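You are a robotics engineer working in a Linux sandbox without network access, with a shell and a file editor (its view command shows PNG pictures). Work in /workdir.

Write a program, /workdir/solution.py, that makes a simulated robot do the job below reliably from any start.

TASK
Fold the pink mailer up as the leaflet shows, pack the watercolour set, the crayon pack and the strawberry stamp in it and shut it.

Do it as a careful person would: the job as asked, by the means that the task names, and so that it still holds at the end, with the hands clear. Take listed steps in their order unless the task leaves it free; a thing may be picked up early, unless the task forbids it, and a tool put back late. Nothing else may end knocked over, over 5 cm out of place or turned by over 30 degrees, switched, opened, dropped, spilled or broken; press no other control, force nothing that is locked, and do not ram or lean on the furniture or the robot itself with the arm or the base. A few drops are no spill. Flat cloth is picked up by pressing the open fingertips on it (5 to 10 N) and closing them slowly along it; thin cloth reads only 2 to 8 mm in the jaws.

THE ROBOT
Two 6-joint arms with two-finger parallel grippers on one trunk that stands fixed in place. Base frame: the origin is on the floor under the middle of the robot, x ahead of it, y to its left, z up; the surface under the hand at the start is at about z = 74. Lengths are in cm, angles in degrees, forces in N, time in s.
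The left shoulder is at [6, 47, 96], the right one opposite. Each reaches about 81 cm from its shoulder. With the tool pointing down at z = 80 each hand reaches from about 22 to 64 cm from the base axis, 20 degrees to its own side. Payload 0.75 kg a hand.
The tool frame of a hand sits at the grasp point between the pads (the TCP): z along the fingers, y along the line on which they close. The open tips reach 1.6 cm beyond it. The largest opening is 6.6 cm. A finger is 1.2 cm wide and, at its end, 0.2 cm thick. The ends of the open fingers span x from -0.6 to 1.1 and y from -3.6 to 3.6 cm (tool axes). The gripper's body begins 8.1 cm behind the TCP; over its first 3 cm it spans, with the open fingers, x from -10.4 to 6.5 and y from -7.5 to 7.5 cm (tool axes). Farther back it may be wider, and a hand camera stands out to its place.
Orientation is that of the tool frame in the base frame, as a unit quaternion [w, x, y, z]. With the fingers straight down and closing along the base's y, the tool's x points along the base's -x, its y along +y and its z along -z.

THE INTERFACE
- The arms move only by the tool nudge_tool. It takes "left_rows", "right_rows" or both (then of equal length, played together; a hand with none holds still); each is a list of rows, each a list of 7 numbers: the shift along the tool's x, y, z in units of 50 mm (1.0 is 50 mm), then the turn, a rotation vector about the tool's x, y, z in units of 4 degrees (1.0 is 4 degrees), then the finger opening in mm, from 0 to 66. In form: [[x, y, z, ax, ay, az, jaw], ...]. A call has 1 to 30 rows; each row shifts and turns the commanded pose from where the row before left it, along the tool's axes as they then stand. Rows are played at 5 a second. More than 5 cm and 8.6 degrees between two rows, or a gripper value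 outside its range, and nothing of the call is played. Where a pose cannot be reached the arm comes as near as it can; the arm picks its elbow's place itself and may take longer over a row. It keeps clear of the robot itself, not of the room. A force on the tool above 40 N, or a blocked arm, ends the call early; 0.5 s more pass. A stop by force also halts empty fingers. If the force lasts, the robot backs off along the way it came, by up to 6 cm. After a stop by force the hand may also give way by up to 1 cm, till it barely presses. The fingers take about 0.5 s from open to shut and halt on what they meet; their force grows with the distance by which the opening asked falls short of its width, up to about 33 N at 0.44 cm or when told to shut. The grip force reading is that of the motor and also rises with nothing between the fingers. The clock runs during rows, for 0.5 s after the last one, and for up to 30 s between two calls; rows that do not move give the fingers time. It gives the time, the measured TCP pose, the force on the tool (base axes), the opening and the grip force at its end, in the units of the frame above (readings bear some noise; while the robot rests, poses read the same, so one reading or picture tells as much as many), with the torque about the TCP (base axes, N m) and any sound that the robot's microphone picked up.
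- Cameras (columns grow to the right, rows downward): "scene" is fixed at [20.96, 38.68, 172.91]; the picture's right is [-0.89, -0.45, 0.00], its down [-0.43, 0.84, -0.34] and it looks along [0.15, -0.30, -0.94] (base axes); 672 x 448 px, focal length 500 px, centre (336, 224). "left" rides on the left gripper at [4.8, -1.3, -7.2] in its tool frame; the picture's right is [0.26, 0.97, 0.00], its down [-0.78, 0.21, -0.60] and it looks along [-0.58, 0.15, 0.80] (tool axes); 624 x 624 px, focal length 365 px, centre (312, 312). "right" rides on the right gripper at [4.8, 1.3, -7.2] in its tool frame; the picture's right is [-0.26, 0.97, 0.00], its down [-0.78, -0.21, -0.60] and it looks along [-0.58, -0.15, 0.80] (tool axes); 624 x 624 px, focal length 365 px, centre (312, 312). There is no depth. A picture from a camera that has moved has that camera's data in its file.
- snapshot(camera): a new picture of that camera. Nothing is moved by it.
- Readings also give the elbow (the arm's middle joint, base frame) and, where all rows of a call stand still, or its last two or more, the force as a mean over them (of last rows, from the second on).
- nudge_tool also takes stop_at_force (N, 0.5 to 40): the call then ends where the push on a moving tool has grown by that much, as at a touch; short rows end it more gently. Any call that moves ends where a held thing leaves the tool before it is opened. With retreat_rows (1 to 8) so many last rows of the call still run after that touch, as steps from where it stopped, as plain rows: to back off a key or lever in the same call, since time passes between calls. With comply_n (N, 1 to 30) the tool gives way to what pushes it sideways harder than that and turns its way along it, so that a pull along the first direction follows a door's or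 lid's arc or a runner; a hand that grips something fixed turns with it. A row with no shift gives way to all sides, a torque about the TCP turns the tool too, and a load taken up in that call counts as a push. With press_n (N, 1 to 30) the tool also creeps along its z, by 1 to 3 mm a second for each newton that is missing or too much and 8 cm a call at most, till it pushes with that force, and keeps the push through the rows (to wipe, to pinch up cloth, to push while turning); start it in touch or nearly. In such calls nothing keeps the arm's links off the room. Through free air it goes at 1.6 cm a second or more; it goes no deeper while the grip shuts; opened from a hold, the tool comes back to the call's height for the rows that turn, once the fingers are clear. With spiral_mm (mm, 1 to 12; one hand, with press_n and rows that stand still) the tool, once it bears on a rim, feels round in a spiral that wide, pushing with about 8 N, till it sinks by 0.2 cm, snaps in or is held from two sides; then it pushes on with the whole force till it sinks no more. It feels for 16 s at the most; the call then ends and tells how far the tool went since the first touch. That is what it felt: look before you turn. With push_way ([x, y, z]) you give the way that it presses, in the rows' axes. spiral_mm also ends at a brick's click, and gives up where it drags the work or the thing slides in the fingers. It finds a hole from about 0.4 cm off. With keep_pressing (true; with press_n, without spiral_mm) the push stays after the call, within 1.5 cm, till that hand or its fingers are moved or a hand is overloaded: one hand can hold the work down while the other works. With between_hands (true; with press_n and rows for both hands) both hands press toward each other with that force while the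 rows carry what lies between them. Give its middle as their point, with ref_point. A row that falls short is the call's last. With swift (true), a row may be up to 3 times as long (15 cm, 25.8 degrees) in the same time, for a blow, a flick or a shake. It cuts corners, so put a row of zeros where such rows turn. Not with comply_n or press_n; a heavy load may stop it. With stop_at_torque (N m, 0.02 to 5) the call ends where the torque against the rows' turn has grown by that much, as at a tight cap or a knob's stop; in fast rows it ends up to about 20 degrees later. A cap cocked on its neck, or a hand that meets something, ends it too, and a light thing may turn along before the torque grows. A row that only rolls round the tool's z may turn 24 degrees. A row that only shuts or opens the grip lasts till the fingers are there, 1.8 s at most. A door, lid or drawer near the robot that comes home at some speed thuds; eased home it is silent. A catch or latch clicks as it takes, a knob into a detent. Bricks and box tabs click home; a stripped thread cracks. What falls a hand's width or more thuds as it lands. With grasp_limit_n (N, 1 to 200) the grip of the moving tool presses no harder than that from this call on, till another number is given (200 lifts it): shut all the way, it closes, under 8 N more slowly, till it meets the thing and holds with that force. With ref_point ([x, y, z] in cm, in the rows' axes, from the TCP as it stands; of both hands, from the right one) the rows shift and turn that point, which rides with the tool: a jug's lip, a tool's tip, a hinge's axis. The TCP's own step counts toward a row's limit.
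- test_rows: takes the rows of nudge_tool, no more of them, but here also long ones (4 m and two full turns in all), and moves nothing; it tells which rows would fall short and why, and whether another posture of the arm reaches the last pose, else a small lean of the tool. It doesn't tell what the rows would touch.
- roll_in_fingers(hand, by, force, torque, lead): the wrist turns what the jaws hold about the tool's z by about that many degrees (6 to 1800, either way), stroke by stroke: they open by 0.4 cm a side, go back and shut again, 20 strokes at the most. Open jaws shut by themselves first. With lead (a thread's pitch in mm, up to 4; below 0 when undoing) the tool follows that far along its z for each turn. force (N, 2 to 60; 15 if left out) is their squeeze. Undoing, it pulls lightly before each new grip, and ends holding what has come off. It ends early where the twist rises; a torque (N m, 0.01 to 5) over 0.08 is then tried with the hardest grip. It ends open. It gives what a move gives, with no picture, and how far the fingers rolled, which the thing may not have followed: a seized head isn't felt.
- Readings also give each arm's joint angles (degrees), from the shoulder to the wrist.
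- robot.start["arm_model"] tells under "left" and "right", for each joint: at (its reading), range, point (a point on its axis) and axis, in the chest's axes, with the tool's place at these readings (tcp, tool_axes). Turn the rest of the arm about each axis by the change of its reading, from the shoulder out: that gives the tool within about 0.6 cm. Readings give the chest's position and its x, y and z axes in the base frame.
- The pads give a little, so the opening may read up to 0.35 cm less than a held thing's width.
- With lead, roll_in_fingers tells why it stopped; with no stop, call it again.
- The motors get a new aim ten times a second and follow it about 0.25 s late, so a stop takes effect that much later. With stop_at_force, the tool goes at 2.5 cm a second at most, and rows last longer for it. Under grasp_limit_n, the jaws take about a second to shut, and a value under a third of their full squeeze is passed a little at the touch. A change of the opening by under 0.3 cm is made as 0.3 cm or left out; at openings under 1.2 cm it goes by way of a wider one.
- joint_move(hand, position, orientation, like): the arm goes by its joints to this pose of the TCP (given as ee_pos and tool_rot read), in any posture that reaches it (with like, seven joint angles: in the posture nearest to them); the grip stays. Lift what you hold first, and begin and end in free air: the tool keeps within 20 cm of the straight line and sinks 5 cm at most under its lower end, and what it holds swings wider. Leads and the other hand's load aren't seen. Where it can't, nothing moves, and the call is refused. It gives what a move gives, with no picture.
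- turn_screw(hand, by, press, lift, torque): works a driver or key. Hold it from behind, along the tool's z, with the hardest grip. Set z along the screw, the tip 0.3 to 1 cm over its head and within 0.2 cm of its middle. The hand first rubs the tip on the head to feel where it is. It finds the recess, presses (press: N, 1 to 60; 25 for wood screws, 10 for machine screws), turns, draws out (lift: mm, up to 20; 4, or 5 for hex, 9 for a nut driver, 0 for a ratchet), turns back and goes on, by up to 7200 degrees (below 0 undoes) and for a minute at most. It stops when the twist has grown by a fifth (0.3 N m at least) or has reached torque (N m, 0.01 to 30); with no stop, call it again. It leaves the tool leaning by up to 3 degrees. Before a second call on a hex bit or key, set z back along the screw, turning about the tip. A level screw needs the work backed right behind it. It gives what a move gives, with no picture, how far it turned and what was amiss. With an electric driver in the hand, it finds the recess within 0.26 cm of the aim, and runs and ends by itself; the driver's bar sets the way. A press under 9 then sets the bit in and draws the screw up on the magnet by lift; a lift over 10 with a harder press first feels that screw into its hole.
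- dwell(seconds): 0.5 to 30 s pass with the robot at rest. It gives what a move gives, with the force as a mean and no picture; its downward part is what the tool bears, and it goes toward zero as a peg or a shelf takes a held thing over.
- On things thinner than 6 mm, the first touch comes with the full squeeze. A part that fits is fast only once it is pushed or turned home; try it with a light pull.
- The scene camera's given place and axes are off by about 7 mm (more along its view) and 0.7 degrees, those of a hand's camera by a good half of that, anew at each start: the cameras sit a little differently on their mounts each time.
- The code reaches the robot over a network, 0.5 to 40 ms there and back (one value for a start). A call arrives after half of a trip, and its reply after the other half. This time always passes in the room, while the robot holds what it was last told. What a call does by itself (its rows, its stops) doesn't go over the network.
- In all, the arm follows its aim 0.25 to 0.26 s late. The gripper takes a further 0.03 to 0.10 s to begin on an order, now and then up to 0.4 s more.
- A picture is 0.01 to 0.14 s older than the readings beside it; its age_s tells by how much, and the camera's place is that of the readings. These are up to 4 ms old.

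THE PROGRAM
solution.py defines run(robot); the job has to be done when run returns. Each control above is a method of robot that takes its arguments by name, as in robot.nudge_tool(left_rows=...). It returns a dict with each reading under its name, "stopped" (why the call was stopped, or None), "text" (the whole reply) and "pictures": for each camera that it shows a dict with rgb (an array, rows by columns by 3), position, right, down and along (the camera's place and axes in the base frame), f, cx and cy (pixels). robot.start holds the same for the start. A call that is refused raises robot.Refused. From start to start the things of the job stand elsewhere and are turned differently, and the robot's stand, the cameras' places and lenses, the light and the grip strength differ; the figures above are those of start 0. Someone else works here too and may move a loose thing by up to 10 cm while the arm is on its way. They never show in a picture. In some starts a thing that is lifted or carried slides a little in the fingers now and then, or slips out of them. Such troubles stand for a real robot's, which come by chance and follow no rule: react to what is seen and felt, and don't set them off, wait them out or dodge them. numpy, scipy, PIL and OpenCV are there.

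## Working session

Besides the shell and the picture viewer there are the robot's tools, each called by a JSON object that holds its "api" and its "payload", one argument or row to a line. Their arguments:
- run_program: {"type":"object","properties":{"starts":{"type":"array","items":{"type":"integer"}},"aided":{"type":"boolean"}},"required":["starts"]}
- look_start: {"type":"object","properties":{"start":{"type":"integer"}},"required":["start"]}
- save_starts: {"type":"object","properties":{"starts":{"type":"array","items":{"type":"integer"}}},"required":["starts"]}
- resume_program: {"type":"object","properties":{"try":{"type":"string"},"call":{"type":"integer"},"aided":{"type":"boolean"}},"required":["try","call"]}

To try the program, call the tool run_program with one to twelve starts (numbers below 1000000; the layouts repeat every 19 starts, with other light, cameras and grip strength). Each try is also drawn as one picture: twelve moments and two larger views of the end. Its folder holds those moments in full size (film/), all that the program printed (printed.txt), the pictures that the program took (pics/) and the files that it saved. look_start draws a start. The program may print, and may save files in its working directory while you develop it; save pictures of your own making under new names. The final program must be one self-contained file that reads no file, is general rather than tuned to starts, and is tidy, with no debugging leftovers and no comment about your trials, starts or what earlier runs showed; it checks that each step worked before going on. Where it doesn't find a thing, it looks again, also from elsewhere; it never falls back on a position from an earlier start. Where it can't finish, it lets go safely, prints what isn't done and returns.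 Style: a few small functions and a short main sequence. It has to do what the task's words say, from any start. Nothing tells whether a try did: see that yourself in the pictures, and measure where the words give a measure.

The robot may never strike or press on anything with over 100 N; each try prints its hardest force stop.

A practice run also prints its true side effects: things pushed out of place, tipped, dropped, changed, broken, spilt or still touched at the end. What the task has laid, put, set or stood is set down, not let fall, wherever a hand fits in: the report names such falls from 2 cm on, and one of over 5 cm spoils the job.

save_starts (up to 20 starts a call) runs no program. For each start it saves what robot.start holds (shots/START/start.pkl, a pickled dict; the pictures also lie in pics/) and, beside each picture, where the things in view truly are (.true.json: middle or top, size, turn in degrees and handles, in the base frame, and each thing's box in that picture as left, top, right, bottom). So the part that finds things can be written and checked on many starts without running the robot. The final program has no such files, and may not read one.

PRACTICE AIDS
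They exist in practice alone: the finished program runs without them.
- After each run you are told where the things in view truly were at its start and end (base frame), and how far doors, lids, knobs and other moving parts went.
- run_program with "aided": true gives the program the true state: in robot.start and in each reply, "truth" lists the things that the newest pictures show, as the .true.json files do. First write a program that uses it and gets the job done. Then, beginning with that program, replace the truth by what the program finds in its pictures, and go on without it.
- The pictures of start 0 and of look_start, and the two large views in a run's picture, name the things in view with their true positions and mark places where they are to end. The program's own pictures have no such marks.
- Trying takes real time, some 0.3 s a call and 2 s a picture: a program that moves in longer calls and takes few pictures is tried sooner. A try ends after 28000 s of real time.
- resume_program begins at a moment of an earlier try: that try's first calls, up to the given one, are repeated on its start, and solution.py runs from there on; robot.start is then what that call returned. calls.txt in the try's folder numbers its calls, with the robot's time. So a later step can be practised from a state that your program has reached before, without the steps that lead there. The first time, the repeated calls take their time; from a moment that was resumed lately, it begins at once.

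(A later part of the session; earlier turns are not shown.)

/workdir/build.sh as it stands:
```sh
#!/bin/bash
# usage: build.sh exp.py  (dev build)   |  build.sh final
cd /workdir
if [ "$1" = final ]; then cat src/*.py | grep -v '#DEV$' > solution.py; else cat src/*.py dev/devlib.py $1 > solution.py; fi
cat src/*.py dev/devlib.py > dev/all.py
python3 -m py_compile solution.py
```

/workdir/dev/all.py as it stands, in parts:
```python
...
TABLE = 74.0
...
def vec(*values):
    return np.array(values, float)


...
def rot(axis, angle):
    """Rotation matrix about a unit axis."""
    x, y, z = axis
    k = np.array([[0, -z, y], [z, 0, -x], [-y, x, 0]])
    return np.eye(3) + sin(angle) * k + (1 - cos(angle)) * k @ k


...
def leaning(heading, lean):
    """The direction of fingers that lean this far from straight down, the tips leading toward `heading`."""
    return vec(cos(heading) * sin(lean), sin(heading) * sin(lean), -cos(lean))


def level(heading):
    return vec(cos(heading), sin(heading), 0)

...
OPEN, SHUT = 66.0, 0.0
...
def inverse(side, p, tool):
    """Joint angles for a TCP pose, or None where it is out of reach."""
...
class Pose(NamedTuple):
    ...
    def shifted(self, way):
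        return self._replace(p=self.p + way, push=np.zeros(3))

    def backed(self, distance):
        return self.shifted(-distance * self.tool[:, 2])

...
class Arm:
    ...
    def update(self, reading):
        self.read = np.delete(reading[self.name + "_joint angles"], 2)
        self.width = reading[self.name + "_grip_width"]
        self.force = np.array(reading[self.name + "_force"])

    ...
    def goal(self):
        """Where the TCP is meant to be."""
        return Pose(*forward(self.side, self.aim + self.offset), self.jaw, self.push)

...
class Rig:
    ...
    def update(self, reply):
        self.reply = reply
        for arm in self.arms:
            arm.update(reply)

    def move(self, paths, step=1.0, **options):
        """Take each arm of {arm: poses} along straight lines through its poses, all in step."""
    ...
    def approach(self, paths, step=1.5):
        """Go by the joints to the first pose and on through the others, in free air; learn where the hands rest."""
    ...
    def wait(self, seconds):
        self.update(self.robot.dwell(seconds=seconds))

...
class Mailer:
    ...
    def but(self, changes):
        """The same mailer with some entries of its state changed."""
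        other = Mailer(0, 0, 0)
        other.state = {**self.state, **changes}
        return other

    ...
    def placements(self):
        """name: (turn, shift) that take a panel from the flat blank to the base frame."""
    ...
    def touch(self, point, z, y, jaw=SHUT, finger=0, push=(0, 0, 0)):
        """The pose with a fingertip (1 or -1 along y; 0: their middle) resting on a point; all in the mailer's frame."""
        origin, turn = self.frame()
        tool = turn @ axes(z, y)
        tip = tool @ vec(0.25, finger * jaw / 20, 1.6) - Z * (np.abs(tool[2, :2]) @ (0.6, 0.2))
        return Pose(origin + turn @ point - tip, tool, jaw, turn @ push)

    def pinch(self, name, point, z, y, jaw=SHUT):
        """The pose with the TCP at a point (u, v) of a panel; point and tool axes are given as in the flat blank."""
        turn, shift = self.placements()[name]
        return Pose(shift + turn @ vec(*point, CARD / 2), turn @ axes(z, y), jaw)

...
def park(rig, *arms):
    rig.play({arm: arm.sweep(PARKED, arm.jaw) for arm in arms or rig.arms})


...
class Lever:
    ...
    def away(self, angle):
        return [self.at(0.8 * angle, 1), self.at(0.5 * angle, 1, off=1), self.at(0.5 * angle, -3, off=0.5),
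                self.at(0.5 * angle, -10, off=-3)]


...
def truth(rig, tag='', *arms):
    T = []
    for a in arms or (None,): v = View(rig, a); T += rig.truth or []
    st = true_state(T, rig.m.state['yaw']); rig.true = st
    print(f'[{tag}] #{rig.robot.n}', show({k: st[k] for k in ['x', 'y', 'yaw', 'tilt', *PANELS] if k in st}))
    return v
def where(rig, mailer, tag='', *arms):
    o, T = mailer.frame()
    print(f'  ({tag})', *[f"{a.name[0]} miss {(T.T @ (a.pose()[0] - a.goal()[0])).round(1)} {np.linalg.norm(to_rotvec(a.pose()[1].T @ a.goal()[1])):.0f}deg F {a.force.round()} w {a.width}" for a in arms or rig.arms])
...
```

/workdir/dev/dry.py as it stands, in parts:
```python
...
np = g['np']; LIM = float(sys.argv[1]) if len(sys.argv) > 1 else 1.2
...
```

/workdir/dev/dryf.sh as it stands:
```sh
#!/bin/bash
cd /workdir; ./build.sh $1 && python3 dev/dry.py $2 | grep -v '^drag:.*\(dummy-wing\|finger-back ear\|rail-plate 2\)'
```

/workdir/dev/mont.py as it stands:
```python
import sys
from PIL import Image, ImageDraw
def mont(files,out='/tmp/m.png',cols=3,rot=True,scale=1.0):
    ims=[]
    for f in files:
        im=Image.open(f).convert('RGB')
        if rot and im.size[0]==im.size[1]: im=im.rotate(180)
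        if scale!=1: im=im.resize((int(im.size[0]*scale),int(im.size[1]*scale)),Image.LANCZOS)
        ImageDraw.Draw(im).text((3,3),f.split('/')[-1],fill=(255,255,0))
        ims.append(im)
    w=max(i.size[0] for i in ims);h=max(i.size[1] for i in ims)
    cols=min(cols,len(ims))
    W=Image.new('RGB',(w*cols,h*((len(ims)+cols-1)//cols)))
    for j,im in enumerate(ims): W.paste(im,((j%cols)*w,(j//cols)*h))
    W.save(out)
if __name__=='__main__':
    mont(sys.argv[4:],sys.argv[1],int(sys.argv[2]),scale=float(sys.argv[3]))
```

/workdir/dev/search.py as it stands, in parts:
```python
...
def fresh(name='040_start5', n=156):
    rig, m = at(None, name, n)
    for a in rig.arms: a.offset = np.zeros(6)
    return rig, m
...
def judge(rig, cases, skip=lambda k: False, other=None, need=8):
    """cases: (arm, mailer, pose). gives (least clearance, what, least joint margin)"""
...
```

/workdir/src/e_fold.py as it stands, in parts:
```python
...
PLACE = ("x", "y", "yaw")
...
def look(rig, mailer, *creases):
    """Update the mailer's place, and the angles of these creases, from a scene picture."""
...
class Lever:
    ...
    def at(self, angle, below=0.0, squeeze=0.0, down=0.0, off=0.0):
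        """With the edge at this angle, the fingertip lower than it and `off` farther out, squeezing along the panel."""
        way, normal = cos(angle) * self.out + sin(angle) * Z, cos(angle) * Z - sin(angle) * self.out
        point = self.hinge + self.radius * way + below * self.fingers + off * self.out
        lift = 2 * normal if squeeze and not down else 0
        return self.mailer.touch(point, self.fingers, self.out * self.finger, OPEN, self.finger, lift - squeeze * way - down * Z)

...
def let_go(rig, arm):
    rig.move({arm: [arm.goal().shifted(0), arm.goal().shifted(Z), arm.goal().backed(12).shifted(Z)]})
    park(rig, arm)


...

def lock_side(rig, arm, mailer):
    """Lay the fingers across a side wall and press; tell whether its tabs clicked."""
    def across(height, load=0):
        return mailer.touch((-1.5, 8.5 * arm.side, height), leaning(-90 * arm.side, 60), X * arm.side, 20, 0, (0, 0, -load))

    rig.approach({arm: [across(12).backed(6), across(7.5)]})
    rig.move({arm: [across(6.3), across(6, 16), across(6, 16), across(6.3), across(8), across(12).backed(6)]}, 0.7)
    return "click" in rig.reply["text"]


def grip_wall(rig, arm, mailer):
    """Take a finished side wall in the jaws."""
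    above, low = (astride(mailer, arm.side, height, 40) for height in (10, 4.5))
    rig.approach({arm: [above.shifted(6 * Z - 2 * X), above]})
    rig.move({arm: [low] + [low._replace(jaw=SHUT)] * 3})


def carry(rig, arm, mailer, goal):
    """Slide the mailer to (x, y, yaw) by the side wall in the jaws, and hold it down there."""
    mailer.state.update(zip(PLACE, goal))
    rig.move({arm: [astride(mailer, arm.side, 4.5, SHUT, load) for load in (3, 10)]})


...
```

```bash
cd /workdir; python3 - <<'E'
s=open('src/e_fold.py').read()
a=s.index('def lock_side'); b=s.index('def grip_wall')
s=s[:a]+'''def bear_down(rig, arm, mailer, load):
    """Lay the fingers across a side wall and press on it."""
    def across(height, push=0):
        return mailer.touch((-2.5, 8.5 * arm.side, height), leaning(-90 * arm.side, 60), X * arm.side, 20, 0, (0, 0, -push))

    rig.approach({arm: [across(10).backed(8), across(7.5)]})
    rig.move({arm: [across(6.3), across(6, load), across(6, load)]}, 0.7)


'''+s[b:]
open('src/e_fold.py','w').write(s)
E
cat > src/g_shut.py <<'E'


# ---------------------------------------------------------------- shutting

def crease_tuck(rig, arm, mailer, angle=112):
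    """Pinch the tuck flap from the side and roll it over."""
    def grip(turned, jaw=SHUT):
        return mailer.but({"tuck": turned}).pinch("tuck", (29, 7.6 * arm.side), -Y * arm.side, Z * arm.side, jaw)

    start, rest = mailer.state["tuck"], 0.52 * angle
    rig.approach({arm: [grip(start, 50).backed(12), grip(start, 50).backed(5)]})
    rig.move({arm: [grip(start, 50), *[grip(start)] * 3]})
    truth(rig, "pinched"); where(rig, mailer)  #DEV
    rig.move({arm: [grip(turned) for turned in np.linspace(start, angle, 9)]})
    rig.wait(2)
    truth(rig, "rolled"); where(rig, mailer)  #DEV
    rig.move({arm: [grip(turned) for turned in np.linspace(angle, rest, 4)] + [grip(rest, 40), grip(rest, 40).backed(10)]})
    mailer.state["tuck"] = rest


def fold_wing(rig, arm, mailer, angle=168):
    """Push a wing round with the front finger till the jaws squeeze it against the lid."""
    s = arm.side

    def push(turned, off=0.15):
        turn, shift = mailer.but({**dict.fromkeys(PLACE, 0), ("wing", s): turned}).placements()["wing", s]
        point = shift + turn @ vec(18.8, 14 * s, -off * (turned < 140)) - TABLE * Z
        return mailer.touch(point, leaning(-90 * s, 78), -X * s, np.interp(turned, (110, 180), (OPEN, 5)), s)

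    start = np.clip(mailer.state["wing", s] - 10, 0, 70)
    rig.approach({arm: [push(start, 2).backed(12), push(start, 2).backed(4)]})
    rig.move({arm: [push(start, 2)] + [push(turned) for turned in np.linspace(start, angle, 14)]}, 0.7)
    rig.wait(4)
    truth(rig, "squeezed", arm, None); where(rig, mailer)  #DEV
    rig.move({arm: [push(turned) for turned in np.linspace(angle, 80, 7)] + [push(80).backed(10)]})
    mailer.state["wing", s] = 92
E
cat > dev/e26.py <<'E'
def run(robot):
    rig, m = at(robot, '064_start5', 320)
    left, right = rig.arms
    carry(rig, right, m, (39, 2, 0))
    rig.move({right: [right.goal().shifted(0)._replace(jaw=40)] * 3 + [right.goal().shifted(12 * Z - 2 * X)._replace(jaw=40)]})
    park(rig, right)
    look(rig, m)
    bear_down(rig, left, m, 10)
    crease_tuck(rig, right, m)
    truth(rig, 'tuck')
    fold_wing(rig, right, m)
    truth(rig, 'wing', right, None)
    park(rig, right)
    let_go(rig, left)
    look(rig, m)
E
dev/dryf.sh dev/e26.py
```

```text
dry ok; least margin (21, 'fold_wing:942', 'right', 2, array([16., 46., 89., 96., 68., 48.]))
carry:900 r cam-lid 0.0; cam-wing R 0.0
crease_tuck:922 r dummy-wing R 0.5; finger-tuck 0.2
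crease_tuck:924 r dummy-wing R 0.2; finger-tuck 0.2; rail-wing R 0.2; finger-wing R 0.5
crease_tuck:927 r rail-wing R 0.2; dummy-wing R 0.2; finger-wing R 0.5; finger-tuck 0.3
fold_wing:942 r cam-wing R 0.1; rail-wing R 0.2; dummy-wing R 0.2
fold_wing:945 r rail-wing R 0.3; cam-wing R 0.1; dummy-wing R 0.2
```

```bash
cd /workdir; python3 - <<'E'
s=open('src/g_shut.py').read()
s=s.replace('''pinch("tuck", (29, 7.6 * arm.side), -Y * arm.side, Z * arm.side, jaw)''','''pinch("tuck", (29.3, 7.8 * arm.side), level(-112 * arm.side), Z * arm.side, jaw)''')
open('src/g_shut.py','w').write(s)
E
dev/dryf.sh dev/e26.py
```

```text
  File "solution.py", line 1071, in run
    crease_tuck(rig, right, m)
  File "solution.py", line 924, in crease_tuck
    rig.move({arm: [grip(turned) for turned in np.linspace(start, angle, 9)]})
  File "solution.py", line 261, in move
    tracks[arm] += [(arm.reach(p, tool), jaw, push) for p, tool, jaw, push in between]
  File "solution.py", line 208, in reach
    raise Trouble(f"the {self.name} hand can't reach {np.round(p, 1)}")
sol.Trouble: the right hand can't reach [42.2 -5.8 93.2]

carry:900 r cam-lid 0.0; cam-wing R 0.0
crease_tuck:922 r finger-tuck 0.0
```

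```bash
cd /workdir; cat > /tmp/s1.py <<'E'
import sys; sys.path.insert(0,'/workdir/dev')
from search import *
rig,m=fresh('064_start5',320)
m.state['wing',1]=0
for arm in rig.arms:
  s=arm.side
  for pl in [(39,2,0),(39,0,0),(42,0,0)]:
    for h in (90,100,110):
      for ys in (1,-1):
        mm=m.but(dict(zip(PLACE,pl)))
        cs=[(arm,mm.but({'tuck':t}),mm.but({'tuck':t}).pinch('tuck',(29.3,8.2*s),level(-h*s),Z*s*ys,0)) for t in range(0,120,14)]
        qs=np.array([inverse(s,*c[2][:2]) for c in cs])
        if ys==1 and s==-1 or ys==1: print(arm.name,pl,h,ys,qs.min(0).round(),qs.max(0).round(),judge(rig,cs,lambda k:k==('finger','tuck'),need=0))
E
python3 /tmp/s1.py
```

```text
left (39, 2, 0) 90 1 [ 23.  32. 102. 107.  74. -81.] [ 25.  36. 109. 111.  76.  40.] (np.float64(0.8), ('left', ('dummy', ('wing', 1))), 31)
left (39, 2, 0) 100 1 [ 24.  26. 101.  98.  62. -90.] [ 28.  36. 116. 124.  76.  48.] (np.float64(1.0), ('left', ('rail', ('wing', 1))), 26)
left (39, 2, 0) 110 1 [ 25.  20. 100.  87.  50. -97.] [ 32.  36. 122. 139.  79.  58.] (np.float64(1.6), ('left', ('rail', ('wing', 1))), 11)
left (39, 0, 0) 90 1 [ 26.  33. 100. 108.  72. -81.] [ 28.  37. 107. 112.  74.  41.] (np.float64(0.8), ('left', ('dummy', ('wing', 1))), 30)
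left (39, 0, 0) 100 1 [ 26.  27.  99.  99.  60. -89.] [ 30.  37. 114. 127.  75.  49.] (np.float64(1.0), ('left', ('rail', ('wing', 1))), 23)
left (39, 0, 0) 110 1 [ 27.  21.  97.  87.  48. -97.] [ 34.  37. 119. 141.  77.  60.] (np.float64(1.6), ('left', ('rail', ('wing', 1))), 9)
left (42, 0, 0) 90 1 [ 24.  36.  92. 106.  72. -76.] [ 26.  40. 100. 110.  74.  45.] (np.float64(0.8), ('left', ('dummy', ('wing', 1))), 27)
left (42, 0, 0) 100 1 [ 24.  30.  92.  96.  61. -85.] [ 28.  39. 107. 124.  73.  53.] (np.float64(1.0), ('left', ('rail', ('wing', 1))), 26)
left (42, 0, 0) 110 1 [ 26.  25.  90.  84.  48. -93.] [ 32.  39. 113. 138.  75.  63.] (np.float64(1.6), ('left', ('rail', ('wing', 1))), 12)
right (39, 2, 0) 90 1 [ 28.  34.  97. 110.  70. -80.] [ 30.  38. 104. 114.  72.  41.] (np.float64(0.8), ('right', ('dummy', ('wing', -1))), 29)
right (39, 2, 0) 100 1 [ 28.  28.  97. 100.  58. -89.] [ 33.  38. 111. 129.  73.  50.] (np.float64(1.1), ('right', ('rail', ('wing', -1))), 21)
right (39, 2, 0) 110 1 [ 30.  23.  95.  88.  46. -97.] [ 37.  38. 117. 144.  75.  61.] (np.float64(1.6), ('right', ('rail', ('wing', -1))), 6)
right (39, 0, 0) 90 1 [ 26.  33. 100. 108.  72. -81.] [ 28.  37. 107. 112.  74.  41.] (np.float64(0.8), ('right', ('dummy', ('wing', -1))), 30)
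right (39, 0, 0) 100 1 [ 26.  27.  99.  99.  60. -89.] [ 30.  37. 114. 127.  75.  49.] (np.float64(1.1), ('right', ('rail', ('wing', -1))), 23)
right (39, 0, 0) 110 1 [ 27.  21.  97.  87.  48. -97.] [ 34.  37. 119. 141.  77.  60.] (np.float64(1.6), ('right', ('rail', ('wing', -1))), 9)
right (42, 0, 0) 90 1 [ 24.  36.  92. 106.  72. -76.] [ 26.  40. 100. 110.  74.  45.] (np.float64(0.8), ('right', ('dummy', ('wing', -1))), 27)
right (42, 0, 0) 100 1 [ 24.  30.  92.  96.  61. -85.] [ 28.  39. 107. 124.  73.  53.] (np.float64(1.1), ('right', ('rail', ('wing', -1))), 26)
right (42, 0, 0) 110 1 [ 26.  25.  90.  84.  48. -93.] [ 32.  39. 113. 138.  75.  63.] (np.float64(1.6), ('right', ('rail', ('wing', -1))), 12)
```

```bash
cd /workdir; sed -i 's/(29.3, 7.8 \* arm.side), level(-112 \* arm.side)/(29.1, 8.3 * arm.side), level(-100 * arm.side)/' src/g_shut.py; sed -i 's/(39, 2, 0)/(39, 0, 0)/' dev/e26.py; dev/dryf.sh dev/e26.py
```

```text
dry ok; least margin (21, 'crease_tuck:924', 'right', 4, array([ 29.,  33., 113., 129.,  69., -69.]))
carry:900 r cam-lid 0.0; cam-wing R 0.0
crease_tuck:924 r rail-wing R 1.1
crease_tuck:927 r rail-wing R 1.1
fold_wing:942 r cam-wing R 0.1; rail-wing R 0.2; dummy-wing R 0.2
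fold_wing:945 r rail-wing R 0.3; cam-wing R 0.1; dummy-wing R 0.2
```

{"api": "resume_program", "payload": {
  "try": "064_start5",
  "call": 320,
  "aided": true
}}

```text
start 5: the program ran to its end; ended at 959 s after 31 calls; force stops 0; side effects: none; picture: runs/065_start5/film.png
truly, at the start (base frame, cm): pink mailer middle [31.0, 2.2, 74.1], turned -102.0 degrees; watercolour set middle [52.5, -29.1, 75.7], turned -86.0 degrees; pink mailer inside top [31.4, 2.2, 74.3], turned -102.0 degrees; crayon pack middle [43.7, -30.0, 75.7], turned -81.0 degrees; strawberry stamp middle [61.2, -28.2, 75.8], turned -79.0 degrees; pink mailer back wall middle [40.9, 0.1, 74.1], turned to -0.0 degrees (shut 90.0, open 0.0); pink mailer left outer wall middle [34.1, 16.2, 74.1], turned to 0.0 degrees (shut 90.0, open 0.0); pink mailer left back ear middle [43.6, 13.3, 74.1], turned to 0.0 degrees (shut 90.0, open 0.0); pink mailer front wall middle [21.2, 4.4, 74.1], turned to 0.0 degrees (shut 90.0, open 0.0); pink mailer left wall top middle [34.8, 19.8, 74.1], turned to 0.0 degrees (shut 90.0, open 0.0); pink mailer lid middle [50.5, -2.0, 74.1], turned to 0.0 degrees (shut 90.0, open 0.0); pink mailer right outer wall middle [28.0, -11.7, 74.1], turned to 0.0 degrees (shut 90.0, open 0.0); pink mailer right back ear middle [37.9, -13.1, 74.1], turned to 0.0 degrees (shut 90.0, open 0.0); pink mailer left front ear middle [24.2, 17.5, 74.1], turned to -0.0 degrees (shut 90.0, open 0.0); pink mailer left lid wing middle [53.2, 10.0, 74.1], turned to 0.0 degrees (shut 90.0, open 0.0); pink mailer left inner wall middle [35.6, 23.4, 74.1], turned to 0.0 degrees (shut 90.0, open 0.0)
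truly, at the end (base frame, cm): pink mailer middle [39.3, 0.5, 74.2], turned -89.0 degrees; watercolour set middle [52.5, -29.1, 75.7], turned -86.0 degrees; pink mailer inside top [39.7, 0.5, 74.3], turned -89.0 degrees; crayon pack middle [43.7, -30.0, 75.7], turned -81.0 degrees; strawberry stamp middle [61.2, -28.2, 75.8], turned -79.0 degrees; prize board middle [52.5, -29.1, 74.4], turned -84.0 degrees; pink mailer left lid wing middle [43.0, 10.4, 87.5], turned to 85.5 degrees (shut 90.0, open 0.0); pink mailer right lid wing middle [43.5, -9.0, 87.5], turned to 94.4 degrees (shut 90.0, open 0.0); pink mailer left wall top middle [39.1, 11.0, 80.9], turned to 94.9 degrees (shut 90.0, open 0.0); pink mailer right wall top middle [39.5, -10.1, 81.0], turned to 85.7 degrees (shut 90.0, open 0.0); pink mailer left outer wall middle [39.0, 11.3, 77.6], turned to 89.6 degrees (shut 90.0, open 0.0); pink mailer tuck flap middle [42.9, 0.5, 95.3], turned to 60.7 degrees (shut 90.0, open 0.0); pink mailer right inner wall middle [39.5, -9.7, 77.7], turned to 93.7 degrees (shut 90.0, open 0.0); pink mailer lid middle [45.8, 0.6, 87.4], turned to 2.7 degrees (shut 90.0, open 0.0)
truly, parts that move: pink mailer back wall turns from 90 (shut) to 0 (open) degrees: -0 at the start, -0 to 89.6 on the way, 89.2 at the end; pink mailer left outer wall turns from 90 (shut) to 0 (open) degrees: 0 at the start, 0 to 89.8 on the way, 89.6 at the end; pink mailer left back ear turns from 90 (shut) to 0 (open) degrees: 0 at the start, 0 to 0 on the way, 0 at the end; pink mailer front wall turns from 90 (shut) to 0 (open) degrees: 0 at the start, 0 to 90.1 on the way, 90.1 at the end; pink mailer left wall top turns from 90 (shut) to 0 (open) degrees: 0 at the start, 0 to 95.1 on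 the way, 94.9 at the end; pink mailer lid turns from 90 (shut) to 0 (open) degrees: 0 at the start, 0 to 5.3 on the way, 2.7 at the end; pink mailer right outer wall turns from 90 (shut) to 0 (open) degrees: 0 at the start, 0 to 90.3 on the way, 89.6 at the end; pink mailer right back ear turns from 90 (shut) to 0 (open) degrees: 0 at the start, 0 to 89.6 on the way, 89.6 at the end
[look] #324 x=38.9 y=-0.1 yaw=1 front=88 back=89 lid=4 Lfe=86 Lbe=85 Lw=86 Lo=90 Lt=90 Li=90 Rfe=90 Rbe=90 Ro=90 Rt=90 Ri=90 n=310 e=0.07 | true x=39.3 y=0.3 yaw=1 lid=3 Lw=86 Lo=90 Lt=95 Ro=90 Rt=86 Ri=94
[pinched] #331 x=39.3 y=0.3 yaw=1 front=90 back=89 lid=4 Lw=86 Lo=90 Lt=95 Ro=90 Rt=86 Ri=94
  () l miss [ 0.1 -0.1  0.4] 0deg F [ 1. -3. 26.] w 1.98 r miss [ 0.1  0.1 -0.1] 0deg F [-8. -5.  2.] w 0.2
[rolled] #335 x=39.3 y=0.4 yaw=1 front=90 back=89 lid=5 tuck=110 Lw=86 Lo=90 Lt=95 Rw=-3 Ro=90 Rt=86 Ri=94
  () l miss [ 0.1 -0.1  0.4] 0deg F [ 3. -4. 26.] w 1.98 r miss [0.1 0.1 0.2] 1deg F [-9. -4.  8.] w 0.2
[tuck] #337 x=39.3 y=0.4 yaw=1 front=90 back=89 lid=5 tuck=61 Lw=86 Lo=90 Lt=95 Ro=90 Rt=86 Ri=94
[squeezed] #344 x=39.3 y=0.4 yaw=2 front=90 back=89 Lfe=90 Lw=86 Lo=90 Lt=95 Li=84 Rbe=90 Rw=162 Ro=91 Rt=86 Ri=94
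  () l miss [0.1 0.  0.4] 0deg F [ 1. -0. 27.] w 1.98 r miss [ 0.1  0.1 -0. ] 1deg F [-9. -6.  4.] w 1.58
[wing] #347 x=39.3 y=0.4 yaw=1 front=90 back=89 lid=3 Lfe=90 Lw=86 Lo=90 Lt=95 Li=84 Rw=94 Ro=90 Rt=86
[look] #351 x=38.9 y=0.1 yaw=1 front=87 back=88 lid=5 tuck=58 Lfe=86 Lbe=85 Lw=86 Lo=89 Lt=90 Li=90 Rfe=90 Rbe=90 Rw=95 Ro=90 Rt=90 Ri=90 n=277 e=0.04 | true x=39.3 y=0.5 yaw=1 front=90 tuck=61 Lfe=90 Lw=86 Lo=90 Lt=95 Li=84 Rw=94 Ro=90 Rt=86 Ri=94
```

```bash
cd /workdir; cat > /tmp/s1.py <<'E'
import sys; sys.path.insert(0,'/workdir/dev')
from search import *
rig,m=fresh('065_start5',351)
L,R=rig.arms
m=m.but({'x':39,'y':0,'yaw':0})
states=[(4,58),(10,80),(25,92),(45,98),(55,113),(74,113)]
def tip(mm,v):
    turn,shift=mm.but(dict.fromkeys(PLACE,0)).placements()['tuck']
    return shift+turn@vec(29.3,v,-0.3)-TABLE*Z, -turn[:,2]
res=[]
for head in (20,35,50,65):
  for lean in (35,45,55):
    for roll in range(0,360,30):
      z=leaning(head,lean); y=rot(z,roll)@level(head+90)
      cs=[];inc=[]
      for lid,t in states:
        mm=m.but({'lid':lid,'tuck':t}); p,n=tip(mm,0); cs.append((R,mm,mm.touch(p,z,y))); inc.append(round(np.degrees(np.arcsin(-n@z))))
      j=judge(rig,cs,lambda k:False)
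      res.append((j[0],head,lean,roll,j[1],j[2],inc))
for r in sorted(res,key=lambda r:-r[0])[:8]: print(r)
for r in sorted([r for r in res if r[3] in (0,180)],key=lambda r:-r[0])[:8]: print(r)
res=[]
for head in (-100,-108,-115,-125):
  for lean in (50,60,70):
    for ys in (1,-1):
      for v in (2,4,6):
        for jaw in (0,40):
          z=leaning(head,lean); y=level(head+90)*ys
          pose=m.touch((7.0,v,4),z,y,jaw,-ys)
          j=judge(rig,[(L,m,pose)],lambda k:False)
          res.append((j[0],head,lean,ys,v,jaw,j[1],j[2],round(np.linalg.norm(pose.p-pose.tool[:,2]*20-vec(6,47,96)))))
for r in sorted(res,key=lambda r:-r[0])[:14]: print(r)
E
python3 /tmp/s1.py | sed 's/np.float64//g'
```

```text
((1.7), 35, 35, 30, ('right', ('cam', 'plate')), 14, [28, 53, 70, 62, 41, 24])
((1.4), 35, 35, 0, ('right', ('cam', 'plate')), 14, [28, 53, 70, 62, 41, 24])
((1.2), 35, 35, 60, ('right', ('cam', 'plate')), 14, [28, 53, 70, 62, 41, 24])
((1.0), 35, 35, 90, ('right', ('rail', 'plate')), 14, [28, 53, 70, 62, 41, 24])
((0.9), 20, 35, 30, ('right', ('cam', 'plate')), 26, [26, 53, 76, 69, 47, 28])
((0.7), 20, 35, 60, ('right', ('cam', 'plate')), 26, [26, 53, 76, 69, 47, 28])
((0.6), 20, 35, 0, ('right', ('cam', 'plate')), 26, [26, 53, 76, 69, 47, 28])
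((0.5), 35, 45, 0, ('right', ('rail', 'plate')), 11, [18, 43, 62, 64, 47, 31])
((1.4), 35, 35, 0, ('right', ('cam', 'plate')), 14, [28, 53, 70, 62, 41, 24])
((0.6), 20, 35, 0, ('right', ('cam', 'plate')), 26, [26, 53, 76, 69, 47, 28])
((0.5), 35, 45, 0, ('right', ('rail', 'plate')), 11, [18, 43, 62, 64, 47, 31])
((-0.4), 20, 45, 0, ('right', ('cam', 'plate')), 25, [16, 43, 67, 74, 55, 37])
((-0.6), 35, 55, 0, ('right', ('rail', 'plate')), 10, [9, 33, 53, 62, 52, 39])
((-1.0), 20, 35, 180, ('right', ('dummy', 'plate')), 26, [26, 53, 76, 69, 47, 28])
((-1.0), 20, 45, 180, ('right', ('dummy', 'plate')), 25, [16, 43, 67, 74, 55, 37])
((-1.0), 20, 55, 0, ('right', ('wrist', 'plate')), 27, [6, 33, 57, 74, 63, 46])
((1.0), -100, 70, 1, 6, 0, ('left', ('finger', ('back ear', 1))), 12, 49)
((1.0), -100, 70, 1, 6, 40, ('left', ('finger', ('back ear', 1))), 9, 51)
((0.9), -108, 60, 1, 6, 40, ('left', ('dummy', 'lid')), 9, 54)
((0.5), -100, 60, 1, 4, 40, ('left', ('dummy', 'lid')), 11, 52)
((0.5), -100, 60, 1, 6, 40, ('left', ('dummy', 'lid')), 13, 51)
((0.2), -100, 60, 1, 4, 0, ('left', ('dummy', ('wing', 1))), 14, 50)
((0.2), -108, 50, 1, 4, 40, ('left', ('dummy', 'lid')), 10, 55)
((0.2), -108, 50, 1, 6, 40, ('left', ('dummy', 'lid')), 12, 54)
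((0.2), -108, 50, -1, 4, 40, ('left', ('cam', 'lid')), 9, 55)
((0.2), -108, 50, -1, 6, 40, ('left', ('cam', 'lid')), 11, 54)
((0.1), -100, 50, 1, 4, 40, ('left', ('dummy', 'lid')), 14, 53)
((0.1), -100, 50, 1, 6, 0, ('left', ('dummy', 'tuck')), 19, 50)
((0.1), -100, 50, 1, 6, 40, ('left', ('dummy', 'lid')), 16, 52)
((0.1), -100, 60, 1, 6, 0, ('left', ('dummy', ('wing', 1))), 16, 49)
```

```bash
cd /workdir; sed -i "s/m=m.but({'x':39,'y':0,'yaw':0})/m=m.but({'x':float(sys.argv[1]),'y':float(sys.argv[2]),'yaw':float(sys.argv[3])})/; s/\[:8\]/[:4]/g; s/\[:14\]/[:6]/" /tmp/s1.py; for p in "41 0.5 13" "42 0.5 20"; do echo $p; python3 /tmp/s1.py $p | sed 's/np.float64//g'; done
```

```text
41 0.5 13
((2.2), 20, 35, 30, ('right', ('finger', 'tuck')), 14, [26, 53, 76, 69, 47, 28])
((2.1), 20, 35, 0, ('right', ('finger', 'lid')), 15, [26, 53, 76, 69, 47, 28])
((2.1), 20, 35, 60, ('right', ('finger', 'tuck')), 14, [26, 53, 76, 69, 47, 28])
((2.1), 20, 35, 300, ('right', ('finger', 'tuck')), 15, [26, 53, 76, 69, 47, 28])
((2.1), 20, 35, 0, ('right', ('finger', 'lid')), 15, [26, 53, 76, 69, 47, 28])
((1.9), 20, 45, 0, ('right', ('finger', 'tuck')), 11, [16, 43, 67, 74, 55, 37])
((1.5), 65, 35, 0, ('right', ('finger', 'tuck')), 12, [36, 54, 58, 45, 26, 10])
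((1.5), 65, 35, 180, ('right', ('finger', 'tuck')), 12, [36, 54, 58, 45, 26, 10])
((1.4), -115, 70, 1, 6, 0, ('left', ('finger', 'back')), 11, 50)
((1.4), -115, 70, 1, 6, 40, ('left', ('finger', 'back')), 9, 52)
((1.2), -115, 60, 1, 4, 40, ('left', ('finger', 'lid')), 11, 53)
((1.2), -115, 60, 1, 6, 40, ('left', ('finger', 'lid')), 13, 51)
((1.0), -100, 70, 1, 6, 0, ('left', ('finger', ('back ear', 1))), 17, 45)
((1.0), -100, 70, 1, 6, 40, ('left', ('finger', ('back ear', 1))), 15, 47)
42 0.5 20
((2.2), 20, 35, 30, ('right', ('finger', 'tuck')), 9, [26, 53, 76, 69, 47, 28])
((2.1), 20, 35, 0, ('right', ('finger', 'tuck')), 9, [26, 53, 76, 69, 47, 28])
((2.1), 20, 35, 60, ('right', ('finger', 'tuck')), 8, [26, 53, 76, 69, 47, 28])
((2.1), 20, 35, 300, ('right', ('finger', 'tuck')), 9, [26, 53, 76, 69, 47, 28])
((2.1), 20, 35, 0, ('right', ('finger', 'tuck')), 9, [26, 53, 76, 69, 47, 28])
((1.7), 20, 35, 180, ('right', ('dummy', 'plate')), 8, [26, 53, 76, 69, 47, 28])
((1.5), 65, 35, 0, ('right', ('finger', 'tuck')), 18, [36, 54, 58, 45, 26, 10])
((1.5), 65, 35, 180, ('right', ('finger', 'tuck')), 18, [36, 54, 58, 45, 26, 10])
((1.7), -125, 60, 1, 4, 40, ('left', ('finger', 'lid')), 9, 54)
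((1.7), -125, 60, 1, 6, 40, ('left', ('finger', 'lid')), 11, 52)
((1.6), -125, 70, 1, 6, 0, ('left', ('cam', 'table')), 10, 50)
((1.5), -125, 70, 1, 4, 0, ('left', ('dummy', 'lid')), 8, 52)
((1.4), -115, 70, 1, 2, 40, ('left', ('rail', ('wing', 1))), 8, 52)
((1.4), -115, 70, 1, 4, 40, ('left', ('finger', 'back')), 10, 50)
```

```bash
cd /workdir; cat >> src/g_shut.py <<'E'


def back_up(rig, arm, mailer):
    """Set a fingertip against the back wall, so that the box can't slide away."""
    def behind(u):
        return mailer.touch((u, 4, 4), leaning(-115, 62), level(-25), 40, -1)

    rig.approach({arm: [behind(10).backed(10), behind(9)]})
    rig.move({arm: [behind(7.1)]}, 0.5)


def tuck_in(rig, arm, mailer):
    """With the fingertips on the tuck flap, bring the lid down and the flap in behind the front wall."""
    def on_flap(lid, tuck, off=0.4):
        turn, shift = mailer.but({**dict.fromkeys(PLACE, 0), "lid": lid, "tuck": tuck}).placements()["tuck"]
        point = shift + turn @ vec(29.2, 3, -off) - TABLE * Z
        return mailer.touch(point, leaning(0, np.interp(lid, (0, 60), (10, 38))), Y, 25)

    lid, tuck = mailer.state["lid"], mailer.state["tuck"]
    rig.approach({arm: [on_flap(lid, tuck, 7), on_flap(lid, tuck, 2)]})
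    rig.move({arm: [on_flap(lid, tuck), on_flap(lid + 4, 78), on_flap(lid + 12, 90)]}, 0.5)
    truth(rig, "bent", arm, None); where(rig, mailer)  #DEV
    rig.move({arm: [on_flap(30, 95), on_flap(42, 100), on_flap(52, 113)]}, 0.5)
    truth(rig, "over", arm, None); where(rig, mailer)  #DEV
    rig.move({arm: [on_flap(62, 114), on_flap(74, 114)]}, 0.5)
    truth(rig, "in", arm, None); where(rig, mailer)  #DEV
    rig.move({arm: [on_flap(74, 102), on_flap(70, 102, 2), on_flap(70, 102, 2).backed(8)]}, 0.5)
    truth(rig, "off", arm, None); where(rig, mailer)  #DEV


def press_lid(rig, arm, mailer):
    """Press the lid home near its front edge."""
    def on_lid(height, load=0):
        return mailer.touch((-4.3, 0, height), leaning(0, 5), Y, OPEN, 0, (0, 0, -load))

    rig.approach({arm: [on_lid(18), on_lid(13)]})
    rig.move({arm: [on_lid(7.3), on_lid(7.1, 6)]}, 0.5)
    rig.wait(8)
    truth(rig, "pressed", arm, None); where(rig, mailer)  #DEV
    rig.move({arm: [on_lid(7.3), on_lid(16)]})
E
cat > dev/e27.py <<'E'
def run(robot):
    rig, m = at(robot, '065_start5', 351)
    left, right = rig.arms
    # turn the box by the front wall (dev only)
    def front(h, jaw, mm): return mm.touch((-6.65, -4, h), -Z, X, jaw)
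    rig.approach({right: [front(22, 40, m).shifted(-X), front(10, 40, m)]})
    rig.move({right: [front(4.5, 40, m)] + [front(4.5, 0, m)] * 3})
    m.state.update(x=41, y=0.5, yaw=13)
    rig.move({right: [front(4.5, 0, m)] + [front(4.5, 30, m)] * 3 + [front(20, 30, m).shifted(-X)]})
    park(rig, right)
    look(rig, m)
    back_up(rig, left, m)
    tuck_in(rig, right, m)
    m.state.update(lid=80, tuck=100)
    press_lid(rig, right, m)
    park(rig, right)
    rig.move({left: [left.goal().shifted(2 * X), left.goal().shifted(2 * X).backed(10)]})
    park(rig, left)
    rig.wait(10)
    truth(rig, 'end')
E
dev/dryf.sh dev/e27.py
```

```text
  File "solution.py", line 1115, in run
    tuck_in(rig, right, m)
  File "solution.py", line 966, in tuck_in
    rig.approach({arm: [on_flap(lid, tuck, 7), on_flap(lid, tuck, 2)]})
  File "solution.py", line 272, in approach
    self.play({arm: arm.sweep(arm.reach(*poses[0][:2]), poses[0].jaw) for arm, poses in paths.items()})
  File "solution.py", line 208, in reach
    raise Trouble(f"the {self.name} hand can't reach {np.round(p, 1)}")
sol.Trouble: the right hand can't reach [ 47.3   5.  103.1]

 r rail-tuck 0.0
back_up:955 l finger-back 0.4; finger-lid 0.4
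```

```bash
cd /workdir; python3 - <<'E'
s=open('src/g_shut.py').read()
s=s.replace('''vec(29.2, 3, -off)''','''vec(29.2, 1, -off)''').replace('''leaning(0, np.interp(lid, (0, 60), (10, 38))), Y, 25)''','''leaning(15, 35), level(105))''').replace("(u, 4, 4), leaning(-115","(u, 3.5, 4), leaning(-115").replace("on_flap(lid, tuck, 7)","on_flap(lid, tuck, 4)")
s=s.replace("leaning(0, 5), Y, OPEN","leaning(60, 15), Y, OPEN")
open('src/g_shut.py','w').write(s)
s=open('dev/e27.py').read()
s=s.replace("h), -Z, X, jaw)","h), leaning(90, 30) + (0.3 * X if h > 5 else 0), X, jaw)").replace("front(22, 40, m).shifted(-X)","front(12, 40, m).backed(8)").replace("front(20, 30, m).shifted(-X)","front(9, 30, m), front(12, 30, m).backed(8)").replace("front(10, 40, m)","front(9, 40, m)")
open('dev/e27.py','w').write(s)
E
dev/dryf.sh dev/e27.py
```

```text
dry ok; least margin (3, '', 'right', 5, array([ 57.,  21., 112.,  10.,  11., 146.]))
 r rail-plate 2.6; rail-wing R 0.1
back_up:955 l finger-back 0.4; finger-lid 0.4
tuck_in:973 r cam-plate 2.1
press_lid:983 r finger-lid 0.2; finger-tuck 0.1
press_lid:986 r finger-lid 0.2; finger-tuck 0.1
```

```bash
cd /workdir; sed -i 's/(-6.65, -4, h), leaning(90, 30) + (0.3 \* X if h > 5 else 0)/(-6.65, 2.5, h), leaning(90, 18) + (0.2 * X if h > 5 else 0)/' dev/e27.py; dev/dryf.sh dev/e27.py
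```

```text
dry ok; least margin (6, 'back_up:954', 'left', 2, array([  25.,   61.,   63.,   71.,   66., -118.]))
back_up:955 l finger-back 0.4; finger-lid 0.4
tuck_in:973 r cam-plate 2.1
press_lid:983 r finger-lid 0.2; finger-tuck 0.1
press_lid:986 r finger-lid 0.2; finger-tuck 0.1
```

{"api": "resume_program", "payload": {
  "try": "065_start5",
  "call": 351,
  "aided": true
}}

```text
start 5: the program ran to its end; ended at 1052 s after 35 calls; force stops 0; side effects: none; picture: runs/066_start5/film.png
truly, at the start (base frame, cm): pink mailer middle [31.0, 2.2, 74.1], turned -102.0 degrees; watercolour set middle [52.5, -29.1, 75.7], turned -86.0 degrees; pink mailer inside top [31.4, 2.2, 74.3], turned -102.0 degrees; crayon pack middle [43.7, -30.0, 75.7], turned -81.0 degrees; strawberry stamp middle [61.2, -28.2, 75.8], turned -79.0 degrees; pink mailer back wall middle [40.9, 0.1, 74.1], turned to -0.0 degrees (shut 90.0, open 0.0); pink mailer left outer wall middle [34.1, 16.2, 74.1], turned to 0.0 degrees (shut 90.0, open 0.0); pink mailer left back ear middle [43.6, 13.3, 74.1], turned to 0.0 degrees (shut 90.0, open 0.0); pink mailer front wall middle [21.2, 4.4, 74.1], turned to 0.0 degrees (shut 90.0, open 0.0); pink mailer left wall top middle [34.8, 19.8, 74.1], turned to 0.0 degrees (shut 90.0, open 0.0); pink mailer lid middle [50.5, -2.0, 74.1], turned to 0.0 degrees (shut 90.0, open 0.0); pink mailer right outer wall middle [28.0, -11.7, 74.1], turned to 0.0 degrees (shut 90.0, open 0.0); pink mailer right back ear middle [37.9, -13.1, 74.1], turned to 0.0 degrees (shut 90.0, open 0.0); pink mailer left front ear middle [24.2, 17.5, 74.1], turned to -0.0 degrees (shut 90.0, open 0.0); pink mailer left lid wing middle [53.2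, 10.0, 74.1], turned to 0.0 degrees (shut 90.0, open 0.0); pink mailer left inner wall middle [35.6, 23.4, 74.1], turned to 0.0 degrees (shut 90.0, open 0.0)
truly, at the end (base frame, cm): pink mailer middle [40.4, 2.4, 74.1], turned -33.0 degrees; watercolour set middle [52.5, -29.1, 75.7], turned -86.0 degrees; crayon pack middle [43.7, -30.0, 75.7], turned -81.0 degrees; strawberry stamp middle [61.2, -28.2, 75.8], turned -79.0 degrees; prize board middle [52.5, -29.1, 74.4], turned -84.0 degrees; pink mailer left lid wing middle [33.0, 9.1, 85.9], turned to 85.7 degrees (shut 90.0, open 0.0); pink mailer lid middle [42.6, 5.7, 86.9], turned to 24.1 degrees (shut 90.0, open 0.0); pink mailer tuck flap middle [39.4, 0.8, 92.8], turned to 63.9 degrees (shut 90.0, open 0.0); pink mailer left wall top middle [31.6, 8.2, 80.9], turned to 94.5 degrees (shut 90.0, open 0.0)
truly, parts that move: pink mailer back wall turns from 90 (shut) to 0 (open) degrees: -0 at the start, -0 to 91.1 on the way, 90.5 at the end; pink mailer left outer wall turns from 90 (shut) to 0 (open) degrees: 0 at the start, 0 to 89.8 on the way, 89.6 at the end; pink mailer left back ear turns from 90 (shut) to 0 (open) degrees: 0 at the start, 0 to 0 on the way, 0 at the end; pink mailer front wall turns from 90 (shut) to 0 (open) degrees: 0 at the start, 0 to 90.1 on the way, 89.6 at the end; pink mailer left wall top turns from 90 (shut) to 0 (open) degrees: 0 at the start, 0 to 95.1 on the way, 94.5 at the end; pink mailer lid turns from 90 (shut) to 0 (open) degrees: 0 at the start, 0 to 55.7 on the way, 24.1 at the end; pink mailer right outer wall turns from 90 (shut) to 0 (open) degrees: 0 at the start, 0 to 90.3 on the way, 89.6 at the end; pink mailer right back ear turns from 90 (shut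) to 0 (open) degrees: 0 at the start, 0 to 0 on the way, 0 at the end
[look] #357 x=41.4 y=0.6 yaw=13 front=87 back=88 lid=5 tuck=58 Lfe=86 Lbe=85 Lw=86 Lo=89 Lt=90 Li=90 Rfe=90 Rbe=90 Rw=95 Ro=90 Rt=90 Ri=90 n=61 e=0.06 | true x=39.9 y=9.0 yaw=13 back=90 tuck=64 Lw=85 Lo=90 Lt=95 Rw=94
[bent] #365 x=38.4 y=8.4 yaw=16 front=90 back=91 lid=16 tuck=68 Lw=85 Lo=90 Lt=95 Li=85 Rw=94 Ro=89 Rt=86 Ri=94
  () l miss [-0.1 -0.1  0.2] 1deg F [11. -4. -7.] w 3.99 r miss [ 0.1 -0.   0.5] 1deg F [12. 17.  4.] w 0.0
[over] #368 x=39.8 y=9.6 yaw=17 front=90 lid=56 tuck=89 Lw=88 Lo=90 Lt=95 Li=85 Rfe=90 Rw=94 Ro=90 Rt=86 Ri=94
  () l miss [0.5 0.1 0.5] 1deg F [10. -3. -5.] w 3.89 r miss [-0.5  0.6  0.2] 1deg F [-3.  3. 11.] w 0.0
[in] #371 x=39.7 y=9.3 yaw=19 front=90 back=91 lid=51 tuck=105 Lw=88 Lo=90 Lt=95 Li=85 Rfe=90 Ro=90 Rt=86 Ri=94
  () l miss [0.5 0.  0.5] 1deg F [ 8. -2. -6.] w 3.96 r miss [-0.3  0.3 -0.4] 1deg F [-0.  3.  6.] w 0.0
[off] #374 x=39.4 y=9.2 yaw=18 front=90 back=91 lid=31 tuck=64 Lw=86 Lo=90 Lt=95 Li=85 Rfe=90 Rw=94 Ro=90 Rt=86 Ri=94
  () l miss [ 0.1 -0.2  0.6] 1deg F [ 6. -2. -5.] w 3.99 r miss [-0.1  0.1 -0.3] 0deg F [ 6. 14. -4.] w 0.0
[pressed] #380 x=40.1 y=9.7 yaw=18 front=90 lid=54 tuck=113 Lw=88 Lo=90 Lt=94 Rfe=90 Rw=94 Ro=90 Rt=86 Ri=94
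  () l miss [0.8 0.2 0.8] 1deg F [ 7. -1. -6.] w 3.89 r miss [-0.8  0.1 -1. ] 2deg F [-3.  1. 13.] w 6.6
[end] #386 x=40.4 y=2.4 yaw=57 front=90 lid=24 tuck=64 Lw=86 Lo=89 Lt=94 Rfe=90 Rw=94 Ro=89 Rt=86
```

```bash
cd /workdir; ls runs/066_start5/film; sed -n '350,360p' runs/066_start5/calls.txt; python3 dev/mont.py /tmp/m.png 3 0.75 $(ls runs/065_start5/pics/*scene.png | tail -1) runs/066_start5/film/0[1-4]*.png $(ls runs/066_start5/pics/*scene.png | head -2 | tail -1)
```

```text
00_870s.png
01_921s.png
02_959s.png
03_979s.png
04_997s.png
05_1002s.png
06_1002s.png
07_1005s.png
08_1010s.png
09_1025s.png
10_1052s.png
11_1052s.png
350 959.1 s nudge_tool
351 959.1 s snapshot
352 963.6 s nudge_tool
353 965.8 s nudge_tool
354 969.0 s nudge_tool
355 974.6 s nudge_tool
356 978.7 s nudge_tool
357 978.7 s snapshot
358 984.8 s nudge_tool
359 986.9 s nudge_tool
360 988.3 s nudge_tool
```

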